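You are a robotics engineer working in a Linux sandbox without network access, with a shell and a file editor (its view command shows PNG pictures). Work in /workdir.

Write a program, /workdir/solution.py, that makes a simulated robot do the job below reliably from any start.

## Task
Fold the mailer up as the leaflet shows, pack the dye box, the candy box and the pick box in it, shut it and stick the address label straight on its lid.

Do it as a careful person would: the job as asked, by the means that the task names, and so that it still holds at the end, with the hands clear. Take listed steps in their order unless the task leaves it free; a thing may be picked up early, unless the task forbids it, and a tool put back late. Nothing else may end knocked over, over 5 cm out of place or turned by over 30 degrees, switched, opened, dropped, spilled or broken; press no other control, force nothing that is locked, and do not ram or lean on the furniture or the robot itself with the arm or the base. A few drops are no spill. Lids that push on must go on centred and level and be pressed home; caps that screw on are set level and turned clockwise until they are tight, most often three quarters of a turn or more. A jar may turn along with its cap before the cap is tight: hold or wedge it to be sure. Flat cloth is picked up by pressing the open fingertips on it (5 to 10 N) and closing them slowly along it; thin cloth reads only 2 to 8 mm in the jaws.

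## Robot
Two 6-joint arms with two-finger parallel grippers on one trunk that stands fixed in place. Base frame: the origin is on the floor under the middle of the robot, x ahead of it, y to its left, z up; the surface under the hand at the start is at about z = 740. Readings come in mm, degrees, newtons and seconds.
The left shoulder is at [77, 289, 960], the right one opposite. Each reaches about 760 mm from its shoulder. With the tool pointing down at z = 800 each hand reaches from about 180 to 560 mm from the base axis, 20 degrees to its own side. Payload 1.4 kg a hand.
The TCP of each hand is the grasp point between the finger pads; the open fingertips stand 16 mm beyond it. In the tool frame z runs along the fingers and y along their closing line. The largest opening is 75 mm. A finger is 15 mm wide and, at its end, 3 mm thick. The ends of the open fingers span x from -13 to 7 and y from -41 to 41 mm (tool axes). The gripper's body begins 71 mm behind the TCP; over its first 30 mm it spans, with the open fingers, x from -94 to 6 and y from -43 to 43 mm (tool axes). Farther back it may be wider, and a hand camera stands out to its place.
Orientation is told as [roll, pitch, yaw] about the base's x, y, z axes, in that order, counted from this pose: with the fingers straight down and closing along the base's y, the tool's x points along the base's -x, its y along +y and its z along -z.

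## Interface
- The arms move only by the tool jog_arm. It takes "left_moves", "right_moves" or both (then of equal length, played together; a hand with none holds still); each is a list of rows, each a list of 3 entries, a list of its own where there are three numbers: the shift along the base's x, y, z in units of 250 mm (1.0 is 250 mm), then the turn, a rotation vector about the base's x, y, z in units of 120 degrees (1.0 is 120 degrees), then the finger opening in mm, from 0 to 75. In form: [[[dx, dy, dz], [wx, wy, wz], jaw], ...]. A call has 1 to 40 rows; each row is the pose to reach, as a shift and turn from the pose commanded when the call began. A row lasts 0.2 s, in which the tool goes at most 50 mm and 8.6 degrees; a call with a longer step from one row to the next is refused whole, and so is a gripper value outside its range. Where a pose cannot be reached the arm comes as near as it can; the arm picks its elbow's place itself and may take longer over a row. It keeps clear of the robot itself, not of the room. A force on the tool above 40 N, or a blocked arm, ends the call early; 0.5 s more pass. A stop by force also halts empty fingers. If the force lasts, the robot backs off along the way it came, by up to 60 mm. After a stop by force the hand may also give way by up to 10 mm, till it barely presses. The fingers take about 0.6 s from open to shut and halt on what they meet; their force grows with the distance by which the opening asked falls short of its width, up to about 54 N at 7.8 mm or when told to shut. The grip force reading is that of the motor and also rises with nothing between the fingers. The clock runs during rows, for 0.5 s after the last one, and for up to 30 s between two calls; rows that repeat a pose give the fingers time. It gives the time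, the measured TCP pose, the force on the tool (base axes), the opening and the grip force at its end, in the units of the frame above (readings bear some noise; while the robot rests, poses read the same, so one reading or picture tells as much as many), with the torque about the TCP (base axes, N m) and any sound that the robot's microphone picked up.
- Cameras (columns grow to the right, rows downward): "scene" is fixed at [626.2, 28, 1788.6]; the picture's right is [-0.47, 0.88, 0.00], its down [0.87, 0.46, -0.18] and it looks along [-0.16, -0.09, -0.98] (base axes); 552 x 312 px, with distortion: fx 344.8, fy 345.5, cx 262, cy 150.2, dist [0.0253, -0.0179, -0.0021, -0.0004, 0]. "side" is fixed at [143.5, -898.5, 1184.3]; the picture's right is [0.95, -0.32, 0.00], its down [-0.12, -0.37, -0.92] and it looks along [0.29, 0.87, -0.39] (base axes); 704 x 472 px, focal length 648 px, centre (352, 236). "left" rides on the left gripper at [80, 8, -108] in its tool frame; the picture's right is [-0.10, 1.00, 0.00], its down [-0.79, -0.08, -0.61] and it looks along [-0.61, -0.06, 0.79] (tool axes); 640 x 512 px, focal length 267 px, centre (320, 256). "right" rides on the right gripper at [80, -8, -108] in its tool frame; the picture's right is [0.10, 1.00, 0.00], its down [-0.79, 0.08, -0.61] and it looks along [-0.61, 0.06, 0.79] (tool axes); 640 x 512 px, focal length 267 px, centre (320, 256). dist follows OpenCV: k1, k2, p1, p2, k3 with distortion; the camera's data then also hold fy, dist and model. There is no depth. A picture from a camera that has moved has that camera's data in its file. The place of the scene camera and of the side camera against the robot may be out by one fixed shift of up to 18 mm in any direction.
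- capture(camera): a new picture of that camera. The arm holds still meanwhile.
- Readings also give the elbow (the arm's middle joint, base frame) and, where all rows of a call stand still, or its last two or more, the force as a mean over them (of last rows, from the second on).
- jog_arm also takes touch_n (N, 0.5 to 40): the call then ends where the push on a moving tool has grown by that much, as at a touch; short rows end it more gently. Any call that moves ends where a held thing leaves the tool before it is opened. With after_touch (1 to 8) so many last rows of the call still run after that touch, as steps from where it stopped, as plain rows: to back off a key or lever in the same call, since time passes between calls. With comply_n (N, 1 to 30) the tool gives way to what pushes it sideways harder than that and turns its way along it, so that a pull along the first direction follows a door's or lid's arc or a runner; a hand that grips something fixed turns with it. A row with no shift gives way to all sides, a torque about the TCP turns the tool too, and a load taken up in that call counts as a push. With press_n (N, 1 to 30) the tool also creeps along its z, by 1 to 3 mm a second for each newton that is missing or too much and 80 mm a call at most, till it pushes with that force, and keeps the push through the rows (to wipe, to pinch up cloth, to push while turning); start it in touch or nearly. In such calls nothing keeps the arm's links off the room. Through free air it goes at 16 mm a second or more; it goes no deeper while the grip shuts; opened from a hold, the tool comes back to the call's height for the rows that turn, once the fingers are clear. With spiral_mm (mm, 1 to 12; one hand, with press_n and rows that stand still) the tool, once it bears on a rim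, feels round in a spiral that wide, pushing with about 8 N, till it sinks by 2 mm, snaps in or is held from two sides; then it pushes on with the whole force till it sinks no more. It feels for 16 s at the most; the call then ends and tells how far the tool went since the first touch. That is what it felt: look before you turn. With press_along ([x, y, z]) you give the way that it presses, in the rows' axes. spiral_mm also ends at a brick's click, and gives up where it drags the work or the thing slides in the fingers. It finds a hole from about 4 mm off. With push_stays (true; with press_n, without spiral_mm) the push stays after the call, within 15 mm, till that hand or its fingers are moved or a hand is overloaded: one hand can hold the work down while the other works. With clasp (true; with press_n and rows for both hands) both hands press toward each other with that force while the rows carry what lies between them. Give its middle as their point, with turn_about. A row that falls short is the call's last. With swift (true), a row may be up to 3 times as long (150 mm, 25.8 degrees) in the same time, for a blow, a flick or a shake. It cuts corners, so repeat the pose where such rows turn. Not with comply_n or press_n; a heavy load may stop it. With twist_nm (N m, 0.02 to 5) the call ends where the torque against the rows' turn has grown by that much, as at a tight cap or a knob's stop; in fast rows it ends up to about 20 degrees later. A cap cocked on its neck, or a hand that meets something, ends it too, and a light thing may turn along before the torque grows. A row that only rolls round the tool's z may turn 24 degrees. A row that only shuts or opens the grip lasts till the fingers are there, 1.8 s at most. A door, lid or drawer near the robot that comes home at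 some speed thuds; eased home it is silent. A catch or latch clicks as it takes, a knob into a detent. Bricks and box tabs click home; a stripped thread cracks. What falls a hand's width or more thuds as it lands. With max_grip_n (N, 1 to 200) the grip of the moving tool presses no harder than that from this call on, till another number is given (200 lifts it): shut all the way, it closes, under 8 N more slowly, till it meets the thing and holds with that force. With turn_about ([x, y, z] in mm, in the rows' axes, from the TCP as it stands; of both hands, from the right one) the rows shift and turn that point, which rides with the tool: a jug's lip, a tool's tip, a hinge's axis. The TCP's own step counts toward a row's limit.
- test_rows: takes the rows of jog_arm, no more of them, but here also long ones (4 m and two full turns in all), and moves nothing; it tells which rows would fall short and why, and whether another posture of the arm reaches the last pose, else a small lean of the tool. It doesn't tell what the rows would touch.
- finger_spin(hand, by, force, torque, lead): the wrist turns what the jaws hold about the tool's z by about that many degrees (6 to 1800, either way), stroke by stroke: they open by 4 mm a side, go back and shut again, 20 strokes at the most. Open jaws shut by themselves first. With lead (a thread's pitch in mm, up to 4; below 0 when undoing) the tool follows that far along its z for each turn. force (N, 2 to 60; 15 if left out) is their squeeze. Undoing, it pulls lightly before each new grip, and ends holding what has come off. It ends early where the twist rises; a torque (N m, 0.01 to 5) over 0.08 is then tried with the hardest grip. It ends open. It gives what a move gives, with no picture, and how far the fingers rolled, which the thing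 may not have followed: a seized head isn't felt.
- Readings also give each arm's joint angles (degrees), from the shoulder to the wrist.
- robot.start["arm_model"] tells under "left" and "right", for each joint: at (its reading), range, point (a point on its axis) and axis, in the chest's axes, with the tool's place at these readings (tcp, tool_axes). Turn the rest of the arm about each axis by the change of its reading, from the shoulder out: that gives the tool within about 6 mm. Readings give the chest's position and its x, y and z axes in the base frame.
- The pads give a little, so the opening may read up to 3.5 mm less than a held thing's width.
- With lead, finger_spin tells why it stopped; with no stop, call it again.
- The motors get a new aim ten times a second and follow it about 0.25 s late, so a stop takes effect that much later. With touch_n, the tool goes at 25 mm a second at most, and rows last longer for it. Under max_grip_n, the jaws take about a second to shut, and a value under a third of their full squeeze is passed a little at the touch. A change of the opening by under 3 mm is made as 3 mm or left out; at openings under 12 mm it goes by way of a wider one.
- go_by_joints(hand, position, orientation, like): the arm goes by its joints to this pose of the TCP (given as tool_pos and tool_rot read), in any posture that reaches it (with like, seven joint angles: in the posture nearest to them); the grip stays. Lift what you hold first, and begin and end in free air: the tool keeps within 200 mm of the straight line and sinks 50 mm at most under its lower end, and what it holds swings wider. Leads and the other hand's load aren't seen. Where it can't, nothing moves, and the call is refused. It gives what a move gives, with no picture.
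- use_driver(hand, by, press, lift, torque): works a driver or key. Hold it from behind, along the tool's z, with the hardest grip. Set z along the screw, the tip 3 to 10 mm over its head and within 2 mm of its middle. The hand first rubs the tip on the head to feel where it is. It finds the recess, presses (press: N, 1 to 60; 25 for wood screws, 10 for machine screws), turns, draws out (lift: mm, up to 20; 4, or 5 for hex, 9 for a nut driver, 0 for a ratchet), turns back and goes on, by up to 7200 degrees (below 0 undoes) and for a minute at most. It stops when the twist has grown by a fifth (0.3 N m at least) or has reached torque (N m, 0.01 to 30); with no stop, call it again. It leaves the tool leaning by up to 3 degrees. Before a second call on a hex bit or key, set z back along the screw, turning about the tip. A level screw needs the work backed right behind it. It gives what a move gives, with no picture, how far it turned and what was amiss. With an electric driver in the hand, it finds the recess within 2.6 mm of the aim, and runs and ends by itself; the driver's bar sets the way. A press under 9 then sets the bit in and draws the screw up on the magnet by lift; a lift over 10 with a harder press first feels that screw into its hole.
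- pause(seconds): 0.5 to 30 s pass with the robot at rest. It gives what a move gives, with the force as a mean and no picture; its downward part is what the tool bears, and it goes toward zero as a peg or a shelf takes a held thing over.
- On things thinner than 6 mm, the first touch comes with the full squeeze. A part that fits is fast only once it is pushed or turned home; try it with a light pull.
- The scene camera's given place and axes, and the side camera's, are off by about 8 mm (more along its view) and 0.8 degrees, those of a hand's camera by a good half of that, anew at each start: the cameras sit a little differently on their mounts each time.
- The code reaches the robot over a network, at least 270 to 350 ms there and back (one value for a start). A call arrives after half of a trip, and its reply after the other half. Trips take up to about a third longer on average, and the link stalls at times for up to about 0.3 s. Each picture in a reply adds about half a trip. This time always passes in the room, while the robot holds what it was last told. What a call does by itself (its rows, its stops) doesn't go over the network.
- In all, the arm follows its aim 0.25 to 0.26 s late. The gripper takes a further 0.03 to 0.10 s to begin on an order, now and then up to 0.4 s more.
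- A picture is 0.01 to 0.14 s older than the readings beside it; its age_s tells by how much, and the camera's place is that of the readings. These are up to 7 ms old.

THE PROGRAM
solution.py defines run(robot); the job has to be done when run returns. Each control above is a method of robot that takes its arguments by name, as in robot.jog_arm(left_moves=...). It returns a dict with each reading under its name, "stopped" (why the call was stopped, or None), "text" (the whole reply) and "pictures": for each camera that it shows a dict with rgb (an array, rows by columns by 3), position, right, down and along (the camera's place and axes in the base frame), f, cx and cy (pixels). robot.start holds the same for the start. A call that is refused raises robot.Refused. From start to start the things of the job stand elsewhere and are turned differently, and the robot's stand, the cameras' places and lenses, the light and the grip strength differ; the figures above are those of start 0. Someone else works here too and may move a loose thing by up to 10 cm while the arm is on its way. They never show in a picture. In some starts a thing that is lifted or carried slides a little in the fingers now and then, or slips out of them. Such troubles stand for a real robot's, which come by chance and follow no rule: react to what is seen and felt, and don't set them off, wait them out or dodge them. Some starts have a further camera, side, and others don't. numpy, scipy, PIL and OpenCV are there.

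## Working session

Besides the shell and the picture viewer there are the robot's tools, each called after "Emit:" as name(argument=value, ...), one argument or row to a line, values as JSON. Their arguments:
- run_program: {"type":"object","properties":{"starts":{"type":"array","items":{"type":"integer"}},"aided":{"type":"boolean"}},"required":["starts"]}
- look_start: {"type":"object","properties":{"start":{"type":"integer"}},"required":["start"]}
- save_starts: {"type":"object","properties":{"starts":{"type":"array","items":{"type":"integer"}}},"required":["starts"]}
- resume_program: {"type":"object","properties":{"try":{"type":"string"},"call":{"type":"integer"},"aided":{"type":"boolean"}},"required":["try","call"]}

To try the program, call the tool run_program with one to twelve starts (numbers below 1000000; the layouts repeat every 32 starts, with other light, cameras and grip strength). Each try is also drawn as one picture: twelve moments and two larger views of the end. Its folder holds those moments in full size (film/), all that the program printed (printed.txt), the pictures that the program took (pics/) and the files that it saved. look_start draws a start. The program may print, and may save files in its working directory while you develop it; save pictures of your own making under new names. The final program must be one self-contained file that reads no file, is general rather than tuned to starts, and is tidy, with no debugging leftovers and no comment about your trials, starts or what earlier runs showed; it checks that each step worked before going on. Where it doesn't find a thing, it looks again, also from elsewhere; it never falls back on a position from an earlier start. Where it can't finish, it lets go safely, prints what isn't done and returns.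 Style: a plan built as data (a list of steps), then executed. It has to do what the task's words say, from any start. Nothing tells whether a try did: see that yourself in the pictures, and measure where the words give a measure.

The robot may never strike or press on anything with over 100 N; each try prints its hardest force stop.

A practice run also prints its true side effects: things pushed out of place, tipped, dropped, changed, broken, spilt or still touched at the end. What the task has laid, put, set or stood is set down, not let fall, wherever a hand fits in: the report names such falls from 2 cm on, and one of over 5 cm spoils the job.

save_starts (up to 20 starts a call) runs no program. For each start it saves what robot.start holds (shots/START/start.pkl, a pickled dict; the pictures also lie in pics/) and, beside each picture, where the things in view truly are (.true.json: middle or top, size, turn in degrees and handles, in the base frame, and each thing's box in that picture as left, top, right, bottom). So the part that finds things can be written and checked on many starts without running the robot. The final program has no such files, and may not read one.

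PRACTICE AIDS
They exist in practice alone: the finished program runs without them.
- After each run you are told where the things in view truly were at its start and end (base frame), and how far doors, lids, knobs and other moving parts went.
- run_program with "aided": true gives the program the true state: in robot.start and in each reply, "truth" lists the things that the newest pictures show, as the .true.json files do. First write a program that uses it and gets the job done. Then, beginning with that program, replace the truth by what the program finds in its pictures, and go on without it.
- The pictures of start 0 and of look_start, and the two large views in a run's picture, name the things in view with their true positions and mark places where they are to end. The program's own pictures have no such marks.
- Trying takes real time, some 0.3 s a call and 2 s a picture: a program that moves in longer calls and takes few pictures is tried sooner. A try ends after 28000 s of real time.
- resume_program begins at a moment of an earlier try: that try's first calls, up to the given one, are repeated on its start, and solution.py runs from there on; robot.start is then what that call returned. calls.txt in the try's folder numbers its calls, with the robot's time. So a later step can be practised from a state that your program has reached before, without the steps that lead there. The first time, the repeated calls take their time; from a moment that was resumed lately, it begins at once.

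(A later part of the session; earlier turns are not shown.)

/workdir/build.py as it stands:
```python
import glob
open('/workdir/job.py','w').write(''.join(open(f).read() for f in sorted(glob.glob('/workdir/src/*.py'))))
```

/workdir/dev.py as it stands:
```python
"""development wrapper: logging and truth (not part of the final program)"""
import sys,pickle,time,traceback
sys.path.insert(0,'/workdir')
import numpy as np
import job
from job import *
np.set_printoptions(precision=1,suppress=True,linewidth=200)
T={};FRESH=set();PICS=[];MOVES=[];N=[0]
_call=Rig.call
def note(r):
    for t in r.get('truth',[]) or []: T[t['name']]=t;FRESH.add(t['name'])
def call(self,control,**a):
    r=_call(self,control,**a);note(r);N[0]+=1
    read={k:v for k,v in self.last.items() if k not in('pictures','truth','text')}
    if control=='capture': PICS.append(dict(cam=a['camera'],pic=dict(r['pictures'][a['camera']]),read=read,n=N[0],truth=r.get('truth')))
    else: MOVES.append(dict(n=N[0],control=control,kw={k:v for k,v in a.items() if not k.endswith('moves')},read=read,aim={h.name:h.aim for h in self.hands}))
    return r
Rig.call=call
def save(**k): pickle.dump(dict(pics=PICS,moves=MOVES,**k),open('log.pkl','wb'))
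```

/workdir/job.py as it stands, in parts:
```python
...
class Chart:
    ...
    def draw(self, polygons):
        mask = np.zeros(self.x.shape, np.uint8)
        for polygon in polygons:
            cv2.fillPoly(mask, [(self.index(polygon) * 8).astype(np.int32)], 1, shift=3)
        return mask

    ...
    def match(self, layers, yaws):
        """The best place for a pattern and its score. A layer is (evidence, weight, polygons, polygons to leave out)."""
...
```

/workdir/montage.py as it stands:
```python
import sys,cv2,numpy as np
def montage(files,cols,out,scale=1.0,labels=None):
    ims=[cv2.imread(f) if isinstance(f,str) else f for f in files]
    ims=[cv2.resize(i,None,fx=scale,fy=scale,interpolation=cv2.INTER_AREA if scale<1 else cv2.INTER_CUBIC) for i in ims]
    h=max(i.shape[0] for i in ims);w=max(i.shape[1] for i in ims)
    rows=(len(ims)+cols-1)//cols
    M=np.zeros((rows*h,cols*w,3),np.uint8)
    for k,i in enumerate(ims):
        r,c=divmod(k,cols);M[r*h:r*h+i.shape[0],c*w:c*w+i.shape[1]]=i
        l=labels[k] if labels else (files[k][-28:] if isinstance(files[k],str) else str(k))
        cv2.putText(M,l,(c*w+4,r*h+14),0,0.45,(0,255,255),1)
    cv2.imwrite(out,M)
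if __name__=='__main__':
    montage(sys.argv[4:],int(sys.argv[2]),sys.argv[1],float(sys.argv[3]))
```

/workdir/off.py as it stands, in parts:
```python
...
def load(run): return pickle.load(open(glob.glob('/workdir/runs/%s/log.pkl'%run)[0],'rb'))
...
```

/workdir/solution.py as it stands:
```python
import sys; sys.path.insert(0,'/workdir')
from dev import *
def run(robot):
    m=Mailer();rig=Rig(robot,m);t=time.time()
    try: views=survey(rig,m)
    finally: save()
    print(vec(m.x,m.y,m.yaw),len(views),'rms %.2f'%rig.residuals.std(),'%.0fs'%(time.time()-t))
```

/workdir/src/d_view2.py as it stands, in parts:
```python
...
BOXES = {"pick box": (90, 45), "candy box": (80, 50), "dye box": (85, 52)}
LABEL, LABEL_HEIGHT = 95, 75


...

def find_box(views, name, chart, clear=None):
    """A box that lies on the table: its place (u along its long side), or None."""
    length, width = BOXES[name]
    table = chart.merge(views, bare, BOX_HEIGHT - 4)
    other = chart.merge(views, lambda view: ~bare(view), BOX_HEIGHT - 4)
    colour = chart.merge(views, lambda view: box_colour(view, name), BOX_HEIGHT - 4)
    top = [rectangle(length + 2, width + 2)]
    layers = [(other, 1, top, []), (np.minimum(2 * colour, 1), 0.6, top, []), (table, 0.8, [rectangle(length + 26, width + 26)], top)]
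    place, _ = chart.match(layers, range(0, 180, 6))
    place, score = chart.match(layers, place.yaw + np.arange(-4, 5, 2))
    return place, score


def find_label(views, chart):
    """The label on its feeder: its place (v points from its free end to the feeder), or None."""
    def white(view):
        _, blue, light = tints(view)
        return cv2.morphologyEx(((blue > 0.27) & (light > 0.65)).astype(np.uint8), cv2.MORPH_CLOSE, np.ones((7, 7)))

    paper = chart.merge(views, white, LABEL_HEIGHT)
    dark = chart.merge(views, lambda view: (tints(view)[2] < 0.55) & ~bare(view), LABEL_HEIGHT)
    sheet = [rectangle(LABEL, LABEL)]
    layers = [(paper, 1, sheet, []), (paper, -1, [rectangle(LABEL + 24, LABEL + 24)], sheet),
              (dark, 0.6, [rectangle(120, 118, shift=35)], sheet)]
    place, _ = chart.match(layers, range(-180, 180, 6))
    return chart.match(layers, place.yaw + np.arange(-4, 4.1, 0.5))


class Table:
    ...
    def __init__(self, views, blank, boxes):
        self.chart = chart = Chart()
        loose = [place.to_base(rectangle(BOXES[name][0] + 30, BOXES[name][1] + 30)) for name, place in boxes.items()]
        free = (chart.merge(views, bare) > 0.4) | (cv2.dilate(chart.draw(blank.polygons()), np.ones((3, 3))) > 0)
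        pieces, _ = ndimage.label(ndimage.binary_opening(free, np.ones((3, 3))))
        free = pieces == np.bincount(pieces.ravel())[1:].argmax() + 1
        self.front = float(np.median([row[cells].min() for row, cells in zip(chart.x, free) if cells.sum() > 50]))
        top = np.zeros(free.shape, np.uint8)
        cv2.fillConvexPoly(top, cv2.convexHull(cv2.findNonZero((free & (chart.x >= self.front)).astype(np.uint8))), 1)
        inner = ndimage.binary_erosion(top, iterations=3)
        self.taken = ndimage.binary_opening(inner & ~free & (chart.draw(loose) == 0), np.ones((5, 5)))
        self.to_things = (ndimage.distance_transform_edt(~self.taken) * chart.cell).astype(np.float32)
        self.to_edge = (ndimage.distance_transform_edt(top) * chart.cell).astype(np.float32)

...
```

View /workdir/v/a.png

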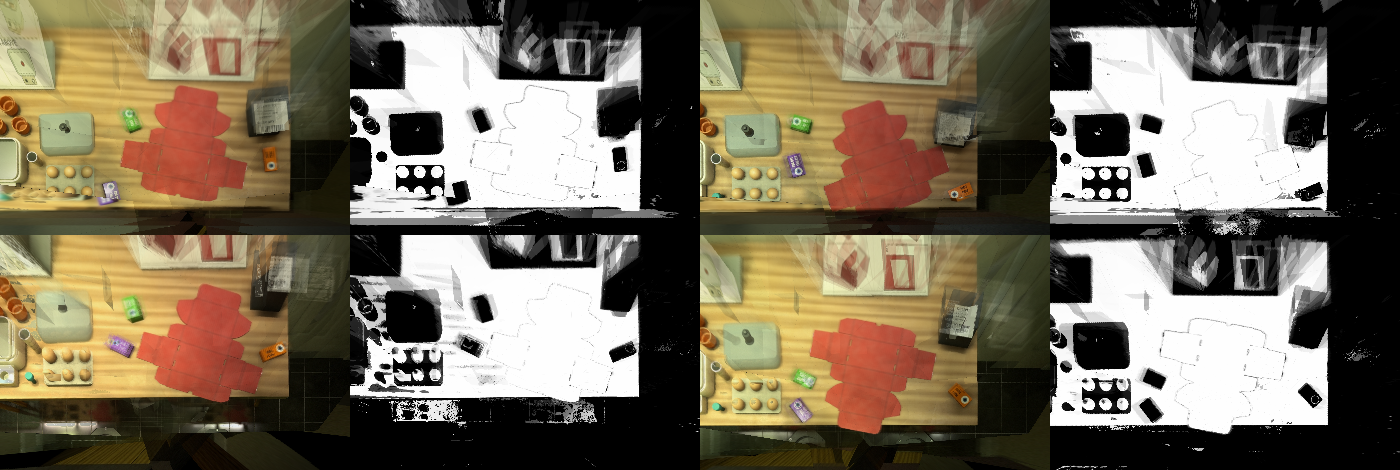

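```bash
cd /workdir; python3 - <<'E'
import re
p='src/d_view2.py';s=open(p).read()
s=s.replace("self.front = float(np.median([row[cells].min() for row, cells in zip(chart.x, free) if cells.sum() > 50]))","self.front = max(TRUNK, np.median([row[cells].min() for row, cells in zip(chart.x, free) if cells.sum() > 50]))")
s=s.replace("self.taken = ndimage.binary_opening(inner & ~free & (chart.draw(loose) == 0), np.ones((5, 5)))","covered = ndimage.binary_closing(inner & ~free & (chart.draw(loose) == 0), np.ones((6, 6)))\n        self.taken = ndimage.binary_opening(covered, np.ones((5, 5)))")
s=s.replace("LABEL, LABEL_HEIGHT = 95, 75","LABEL, LABEL_HEIGHT = 95, 75\nTRUNK = 150.0       # the robot's own foot reaches this far ahead")
s=s.replace("def find_box(views, name, chart, clear=None):","def find_box(views, name, chart):")
s=s.replace("chart.match(layers, range(-180, 180, 6))\n    return","chart.match(layers, range(-138, -41, 6))\n    return")
open(p,'w').write(s)
E
python3 build.py; cat runs/106_start28/solution.py; ls runs/106_start28 runs/107_start28; python3 - <<'E'
from off import *
L=load('107_start28');print(L.keys())
L=load('106_start28') if glob.glob('runs/106_start28/log.pkl') else None
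print(L and L.keys())
E
```

```text
import sys; sys.path.insert(0,'/workdir')
from ops9 import *
def run(robot):
    d=Rig(robot);see(d)
    for h in HANDS: d.anchor(h);away(d,h)
    h='right'
    for tip,R in (((60,40,150),np.eye(3)),((150,10,200),Ry(15)@Rz(90)),((120,-60,140),Ry(30)@Rz(90))):
        d.go(**{h:wp(d,h,tip,R@BASE_R,0)},hold=2);d.cap(h)
runs/106_start28:
calls.txt
film
film.png
pics
printed.txt
solution.py

runs/107_start28:
calls.txt
film
film.png
log.pkl
pics
printed.txt
solution.py
dict_keys(['pics', 'moves'])
None
```

```bash
cd /workdir; for r in runs/0{6[4-9],7[0-9],8[0-8],9[0-9]}_start28 runs/10[0-5]_start28; do [ -d $r ] && { echo "== $r"; sed -n '4,12p' $r/solution.py | cut -c1-260; }; done 2>/dev/null | grep -v "^$" | tail -120; cat runs/09[0-3]_start28/printed.txt | cut -c1-200
```

```text
    for h in('right','left'):
        o=other(h);hold(d,o,70,0,N=12,o=(0,12,0,20));ear_sweep(d,h);away(d,h);d.up(o,110);away(d,o);see(d)
    h='right'
    over(d,h,S_front(h,20,35),34,148,14,at=(355,-20,-100),to=(360,-10,-90),wait=1)
    away(d,h)
    for h in('right','left'):
        o=other(h);hold(d,o,150,10,N=10,o=(0,10,0,20));front_ear(d,h,158,34,42);away(d,h);d.up(o,110);away(d,o);see(d)
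    back_up(d,'left',end=83)
== runs/087_start28
    d=Rig(robot);see(d);h='right'
    d.jaw['left']=0;d.go(right=(None,None,30),hold=3);d.anchor(h);d.go(right=wp(d,h,(96,-20,110),Rx(27)@BASE_R,30));see(d)
    wall_press(d,h)
== runs/088_start28
    d=Rig(robot);see(d);h='right';d.anchor(h)
    wall_hold(d,h)
    d.go(left=(None,None,20),hold=3);brief(d,'open','left');d.anchor('left');d.go(left=(d.cmd['left'][0]+A(0,0,70),),v=60);see(d)
    side_roll(d,'left')
    d.go(right=(None,None,30),hold=3);d.up(h,70);d.anchor(h);away(d,h)
    wall_press(d,'left');away(d,'left');see(d)
== runs/090_start28
    d=Rig(robot);see(d)
    for h in HANDS: wall_free(d,h);away(d,h)
    see(d)
    for h in('right','left'):
        o=other(h);wall_hold(d,o);wing(d,h);away(d,h);wall_free(d,o);away(d,o);see(d)
== runs/091_start28
    d=Rig(robot);see(d);d.anchor('left');d.anchor('right')
    front_hold(d,'right');wing(d,'left');away(d,'left');wall_free(d,'right',60);away(d,'right');see(d)
    front_hold(d,'left');flap_pinch(d,'right');flap_die(d,'right')
== runs/092_start28
    d=Rig(robot);see(d);d.anchor('right')
    away(d,'right');wall_free(d,'left',60);away(d,'left');see(d)
    tuck(d,'right')
    d.r.pause(seconds=20);see(d)
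== runs/093_start28
    d=Rig(robot);see(d);d.anchor('right')
    tuck(d,'right')
    d.r.pause(seconds=20);see(d)
== runs/094_start28
    d=Rig(robot);see(d);h='right';d.anchor(h)
    t=d.T['address label'];c=A(*t['centre']);e=A(*cs(t['yaw']+90),0)
    for yaw,bk,r,z in((0,55,110,20),(0,20,60,60),(60,60,60,30)):
        R=Rz(t['yaw'])@Rz(yaw)@Rx(bk)@BASE_R;tip=c-Rz(yaw)@e*r+A(0,0,z)
        print(margin(h,tip-16*R[:,2],R));d.go(right=[(d.cmd[h][0]+A(0,0,50),),(*to_cmd(h,tip-16*R[:,2],R,d.off[h]),75)],hold=1);d.cap(h)
    d.cap('side');d.save()
== runs/095_start28
    d=Rig(robot);see(d);h='right';d.anchor(h)
    label_take(d)
== runs/096_start28
    d=Rig(robot);d.cap('scene');h='right';d.anchor(h)
    label_take(d)
== runs/097_start28
    d=Rig(robot);d.cap('scene');h='right';d.anchor(h)
    label_take(d)
== runs/098_start28
    d=Rig(robot);d.cap('scene');h='right';d.anchor(h)
    t=d.T['address label'];d.c,d.Q=A(*t['centre']),Rz(t['yaw']);lean=80
    W=lambda v,z,j,l=lean:wp(d,h,(0,v,75+z),Rx(l)@Rz(90)@BASE_R,j)
    go=lambda W,**k:d.go(**{h:W},**k);v=-47.5+18
    def rep(tag):
        d.cap('side');t=d.T['address label'];print(tag,d.tip(h)-A(0,0,75),'P',d.push(h),'F',d.force(h)@d.Q,t['centre'],t['tilt'],t['foot_top_z'],d.last['right_opening'])
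    go([W(v-50,70,24),W(v-40,2,24)],hold=1);rep('before');go(W(v,0,24),v=50,hold=3);rep('around')
    go(W(v,0,0),v=30,hold=6,max_grip_n=200);rep('pinched')
    for v,z,l in((v,4,75),(v+2,8,65),(v+6,13,50),(v+12,16,30),(v+20,18,10),(v+30,20,0),(v+45,22,0),(v+60,26,0),(v+75,30,0)):
== runs/099_start28
    d=Rig(robot);d.cap('scene');h='right';d.anchor(h);d.anchor('left')
    t=d.T['address label'];d.c,d.Q=A(*t['centre']),Rz(t['yaw']);lean=80
    W=lambda v,z,j,l=lean,u=0:wp(d,h,(u,v,75+z),Rx(l)@Rz(90)@BASE_R,j)
    go=lambda W,**k:d.go(**{h:W},**k);v=-47.5+15
    R=rv([0,0,-60])@rpy([0,-45,0]);d.go(left=(A(500,-90,900),R,0))
    def rep(tag):
        d.cap('left');d.cap('right');t=d.T['address label'];print(tag,d.tip(h)-A(0,0,75),'P',d.push(h),'F',d.force(h)@d.Q,t['centre'],t['tilt'],t['foot_top_z'],d.last['right_opening'])
    go([W(v-50,120,24,40),W(v-50,70,24),W(v-40,2,24)],hold=1);go(W(v,0,24),v=50,hold=3);rep('around')
    go(W(v,0,0),v=30,hold=6,max_grip_n=200);rep('pinched')
== runs/100_start28
    d=Rig(robot);d.cap('scene');h='right';d.anchor(h);d.anchor('left')
    t=d.T['address label'];d.c,d.Q=A(*t['centre']),Rz(t['yaw']);lean=80
    D=Rz(35)
    W=lambda s,z,j,l=lean:wp(d,h,A(36,-33,75+z)+D@A(0,s,0),D@Rx(l)@Rz(90)@BASE_R,j)
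    go=lambda W,**k:d.go(**{h:W},**k)
    def rep(tag):
        d.cap('right');t=d.T['address label'];print(tag,d.tip(h)-A(0,0,75),'P',d.push(h),'F',d.force(h)@d.Q,t['centre'],t['tilt'],t['foot_top_z'],d.last['right_opening'],d.T.get('label feeder',{}).get('centre'))
    go([W(-50,120,24,40),W(-50,70,24),W(-40,2,24)],hold=1);go(W(0,0,24),v=50,hold=3);rep('around')
    go(W(0,0,0),v=30,hold=6,max_grip_n=200);rep('pinched')
== runs/101_start28
    d=Rig(robot);d.cap('scene');h='right';d.anchor(h);d.anchor('left')
    t=d.T['address label'];d.c,d.Q=A(*t['centre']),Rz(t['yaw']);lean=75
    go=lambda W,**k:d.go(**{h:W},**k)
    def rep(tag):
        d.cap('right');t=d.T['address label'];print(tag,d.tip(h)-A(0,0,75),'P',d.push(h),t['centre'],t['tilt'],t['foot_top_z'],d.last['right_opening'],d.last['stopped']);return t
    first=True
    for u,v in((0,-24),(-19,-33),(19,-33),(9.5,-38),(9.5,-26),(38,-33)):
        W=lambda s,z,j,l=lean:wp(d,h,A(u,v+s,75+z),Rx(l)@Rz(90)@BASE_R,j)
        if first: go([W(-50,120,24,40),W(-50,70,24)]);first=False
== runs/102_start28
    d=Rig(robot);d.cap('scene');h='right';d.anchor(h);d.anchor('left')
    t=d.T['address label'];d.c,d.Q=A(*t['centre']),Rz(t['yaw']);lean=75
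    go=lambda W,**k:d.go(**{h:W},**k)
    def rep(tag):
        d.cap('right');t=d.T['address label'];print(tag,d.tip(h)-A(0,0,75),'P',d.push(h),t['centre'],t['tilt'],t['foot_top_z'],d.last['right_opening'],d.last['stopped']);return t
    first=True
    for u,v,sg in((0,-33,1),(34,-33,1)):
        W=lambda s,z,j,l=lean,r=0:wp(d,h,A(u,v+s,75+z),Ry(-r*sg)@Rx(l)@Rz(90)@BASE_R,j)
        if first: go([W(-50,120,24,40),W(-50,70,24)]);first=False
== runs/103_start28
    d=Rig(robot);d.cap('scene');h='right';d.anchor(h);d.anchor('left')
    t=d.T['address label'];d.c,d.Q=A(*t['centre']),Rz(t['yaw']);lean=75
    go=lambda W,**k:d.go(**{h:W},**k)
    def rep(tag):
        d.cap('right');t=d.T['address label'];print(tag,d.tip(h)-A(0,0,75),'P',d.push(h),t['centre'],t['tilt'],t['foot_top_z'],d.last['right_opening'],d.last['stopped']);return t
    first=True
    for u,v,sg in((34,-33,1),):
        W=lambda s,z,j,l=lean,r=0:wp(d,h,A(u,v+s,75+z),Ry(-r*sg)@Rx(l)@Rz(90)@BASE_R,j)
        if first: go([W(-50,120,24,40),W(-50,70,24)]);first=False
== runs/104_start28
    d=Rig(robot);d.cap('scene');h='right';d.anchor(h);d.anchor('left')
    label_take(d);label_put(d,(385,-15,0),-96);label_press(d)
== runs/105_start28
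    d=Rig(robot);d.cap('scene');h='right';d.anchor(h);d.anchor('left')
    label_take(d);label_put(d,(385,-15,0),-96);label_press(d)
  >  t=761 M[392.0, -10.0] -92.0 t0 FW=89 LFE=90 LIW=95 LOW=90 LWT=85 RBE=90 RFE=90 RIW=96 ROW=90 RWT=84
  >  t=780 M[392.0, -10.0] -92.0 t0 BW=89 FW=89 LFE=90 LIW=95 LOW=90 LWT=85 RBE=90 RFE=90 RIW=96 ROW=90 RWT=83
hold 94,-18,48 103,-18,48 L 0,25 P -0,1,-9 j9.0 M[392 -10 742] y-92.0 t0 BW=89 FW=89 LFE=90 LIW=96 LLWw=1 LOW=90 LWT=85 RIW=96 RWT=83
w90 92,19,139 92,73,139 L 69,-1 P -0,-1,1 j54.5 M[390 -10 743] y-93.0 t1 FW=89 L=1 LFE=90 LIW=95 LLWw=1 LOW=90 LWT=85 RBE=90 RLWw=92 RWT=83
wtop 55,42,139 54,59,139 L 69,-2 P -2,1,-0 j17.1 M[391 -10 743] y-93.0 t1 FW=89 LFE=90 LIW=95 LLWw=1 LOW=90 LWT=85 RLWw=158 RWT=83 TF=-1
  >  t=809 M[391.0, -10.0] -93.0 t0 BW=90 FW=89 LFE=90 LIW=95 LOW=90 LWT=85 RBE=90 RFE=90 RIW=96 RLWw=88 ROW=90 RWT=83
  >  t=823 M[391.0, -10.0] -93.0 t0 BW=90 FW=89 LFE=90 LIW=95 LOW=90 LWT=85 RBE=90 RFE=90 RIW=96 RLWw=88 ROW=90 RWT=83
hold 94,-11,51 103,-11,51 L 0,26 P 0,-1,-12 j8.7 M[409 -11 742] y-92.0 t0 BW=90 FW=89 L=5 RBE=90 RFE=90 RIW=100 RLWw=80 ROW=90 RWT=80
w90 92,6,139 92,61,137 L 69,-3 P -3,3,1 j54.5 M[411 -12 742] y-93.0 t0 FW=90 LIW=95 LLWw=-11 LWT=85 RBE=90 RFE=90 RIW=100 RLWw=81 ROW=90 RWT=80
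wtop 53,30,143 53,47,143 L 70,-4 P -5,4,-2 j17.1 M[412 -12 742] y-93.0 t0 L=5 LLWw=-4 LWT=85 RBE=90 RFE=90 RIW=100 RLWw=80 ROW=90 RWT=80 TF=-1
  >  t=852 M[415.0, -13.0] -94.0 t0 BW=90 FW=90 L=4 LFE=90 LIW=95 LOW=90 LWT=85 RBE=90 RFE=90 RIW=100 RLWw=80 ROW=90 RWT=80
  >  t=865 M[416.0, -11.0] -93.0 t0 BW=90 FW=90 LFE=90 LIW=95 LOW=90 LWT=85 RBE=90 RFE=90 RIW=100 RLWw=88 ROW=90 RWT=80
  >  t=824 M[391.0, -10.0] -93.0 t0 RLWw=88 RWT=83
hold 67,-62,46 67,-59,46 L 25,-0 P -2,1,-12 j2.6 M[390 -10 741] y-93.0 t0 BW=90 FW=90 L=-1 RFE=90 RIW=96 RLWw=88 ROW=90 RWT=83
w90 93,17,138 93,71,137 L 68,-1 P -2,1,1 j54.2 M[390 -10 742] y-93.0 t0 FW=90 L=1 LIW=95 LLWw=93 LWT=85 RFE=90 RIW=96 RLWw=88 ROW=90 RWT=83
wtop 55,45,140 54,61,140 L 68,-0 P -2,-1,-0 j16.2 M[391 -11 741] y-94.0 t0 FW=90 L=1 LLWw=160 LWT=85 RFE=90 RIW=96 RLWw=88 ROW=90 RWT=83 TF=-1
  >  t=857 M[391.0, -11.0] -94.0 t0 BW=90 FW=90 LIW=95 LLWw=90 LOW=90 LWT=85 RFE=90 RIW=96 RLWw=88 ROW=90 RWT=83
  >  t=872 M[391.0, -11.0] -94.0 t0 BW=90 FW=90 LIW=95 LLWw=90 LOW=90 LWT=85 RFE=90 RIW=96 RLWw=88 ROW=90 RWT=83
hold 65,-61,45 65,-59,45 L 25,-0 P -1,1,-9 j2.6 M[390 -11 742] y-94.0 t0 BW=90 FW=90 LFE=90 LIW=95 LLWw=90 LOW=90 LWT=85 RFE=90 RIW=96
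pinch 44,59,223 44,61,223 L 45,-1 P -0,-0,-1 j2.0 M[390 -11 741] y-94.0 t0 BW=90 FW=90 LFE=90 LIW=95 LLWw=90 LOW=90 LWT=85 RLWw=88 TF=-2
flap 43,63,189 43,63,191 L 79,79 P 0,1,-1 j2.0 M[390 -11 742] y-94.0 t0 FW=90 L=-12 LBE=90 LFE=90 LIW=95 LOW=90 LWT=85 RLWw=88 RWT=83 TF=95
   ! None ['the left forearm leant on something, up to 13 N: ']
   ! None ['the left forearm leant on something, up to 13 N: ']
  >  t=902 M[392.0, -14.0] -94.0 t1 BW=89 FW=90 LBE=90 LFE=90 LIW=95 LLWw=90 LOW=90 LWT=85 RFE=90 RIW=96 RLWw=88 ROW=90 RWT=83 TF=58
d100 31,14,177 31,60,174 L 23,-4 P -1,3,-2 j46.4 M[392 -14 741] y-94.0 t0 FW=90 L=4 LBE=90 LFE=90 LIW=95 LLWw=90 LOW=90 LWT=85 RLWw=88 TF=103
dtop 31,36,148 31,59,147 L 24,-3 P -2,2,-4 j22.9 M[392 -14 741] y-94.0 t0 FW=90 L=2 LFE=90 LIW=95 LLWw=90 LOW=90 LWT=85 RLWw=88 RWT=83 TF=152
  >  t=917 M[392.0, -14.0] -94.0 t0 BW=90 FW=90 LBE=90 LFE=90 LIW=95 LLWw=90 LOW=90 LWT=85 RFE=90 RIW=96 RLWw=88 ROW=90 RWT=83 TF=84
  >  t=918 M[392.0, -14.0] -94.0 t0 BW=90 FW=90 LBE=90 LIW=95 LLWw=90 LOW=90 LWT=85 RLWw=88 TF=84
  >  t=934 M[392.0, -14.0] -94.0 t0 BW=90 FW=90 LBE=90 LIW=95 LLWw=90 LOW=90 LWT=85 RIW=96 RLWw=88 ROW=90 RWT=83 TF=84
t0 11,44,180 11,85,182 L 25,4 P -2,-6,-15 j40.3 M[393 -14 750] y-94.0 t9 BW=90 LLWw=90 LWT=85 RLWw=88 RWT=83 TF=107
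t30 11,22,161 11,61,176 L 15,21 P 0,-13,-18 j41.2 M[392 -13 747] y-94.0 t5 BW=90 L=5 LLWw=90 LWT=85 RIW=96 RLWw=88 RWT=83 TF=116
t55 13,-50,96 13,-8,109 L 12,18 P -1,2,0 j44.1 M[434 -18 741] y-91.0 t0 FW=90 L=73 LIW=95 LLWw=90 LWT=85 RIW=96 RLWw=89 ROW=90 RWT=83 TF=66
t67 13,-55,76 12,-11,94 L 13,22 P -1,2,-0 j47.0 M[437 -17 741] y-91.0 t0 FW=90 L=80 LIW=95 LLWw=90 LWT=85 RIW=96 RLWw=89 ROW=90 RWT=83 TF=66
open 10,-77,79 10,-8,97 L 13,15 P 1,-2,-1 j72.2 M[449 -14 741] y-90.0 t0 FW=90 L=67 LLWw=90 LWT=85 RIW=96 RLWw=89 ROW=90 RWT=83 TF=75
shut 14,-94,67 15,-22,64 L 11,-2 P -0,-0,-2 j72.2 M[454 -13 741] y-90.0 t0 FW=90 L=50 LLWw=90 RIW=96 RLWw=88 ROW=90 RWT=83 TF=87
  >  t=957 M[454.0, -13.0] -90.0 t0 BW=90 FW=90 L=45 LBE=90 LIW=95 LLWw=90 LOW=90 LWT=85 RIW=96 RLWw=88 ROW=90 RWT=83 TF=84
  >  t=957 M[454.0, -13.0] -90.0 t0 BW=90 FW=90 L=45 LBE=90 LIW=95 LLWw=90 LOW=90 LWT=85 RIW=96 RLWw=88 ROW=90 RWT=83 TF=84
  >  t=935 M[392.0, -14.0] -94.0 t0 RLWw=88 ROW=90 RWT=83
t0 13,18,169 13,60,165 L 24,-6 P -2,2,-5 j42.3 M[392 -14 741] y-94.0 t0 BW=90 L=3 LLWw=90 LWT=85 RBE=90 RLWw=88 RWT=83 TF=114
t30 9,-19,138 9,23,145 L 16,9 P 1,-2,-1 j42.6 M[390 -14 741] y-94.0 t0 BW=91 FW=90 L=26 LLWw=90 LWT=85 RIW=96 RLWw=88 ROW=90 RWT=83 TF=124
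t55 10,-47,97 10,-6,112 L 13,20 P -0,1,-1 j44.1 M[390 -14 741] y-94.0 t0 BW=91 FW=90 L=60 LLWw=90 LWT=85 RIW=96 RLWw=89 ROW=90 RWT=83 TF=115
t67 10,-51,79 10,-9,98 L 13,25 P -0,1,-4 j45.8 M[391 -15 741] y-95.0 t0 BW=91 FW=90 L=71 LLWw=90 RBE=90 RIW=96 RLWw=89 ROW=90 RWT=83 TF=113
open 8,-69,82 7,-0,103 L 13,17 P 1,-4,-4 j71.9 M[388 -15 741] y-96.0 t0 BW=91 FW=89 L=62 LLWw=90 LWT=85 RIW=96 RLWw=89 ROW=90 RWT=83 TF=106
shut 9,-80,69 9,-8,71 L 12,1 P 2,-6,-5 j71.9 M[387 -15 741] y-96.0 t0 BW=91 FW=89 L=91 LLWw=90 RBE=90 RIW=96 RLWw=89 ROW=90 RWT=83 TF=89
  >  t=961 M[385.0, -15.0] -96.0 t0 BW=91 FW=89 L=91 LLWw=90 LWT=85 RBE=90 RIW=96 RLWw=89 ROW=90 RWT=83 TF=89
  >  t=961 M[385.0, -15.0] -96.0 t0 BW=91 FW=89 L=91 LLWw=90 LWT=85 RBE=90 RIW=96 RLWw=89 ROW=90 RWT=83 TF=89
```

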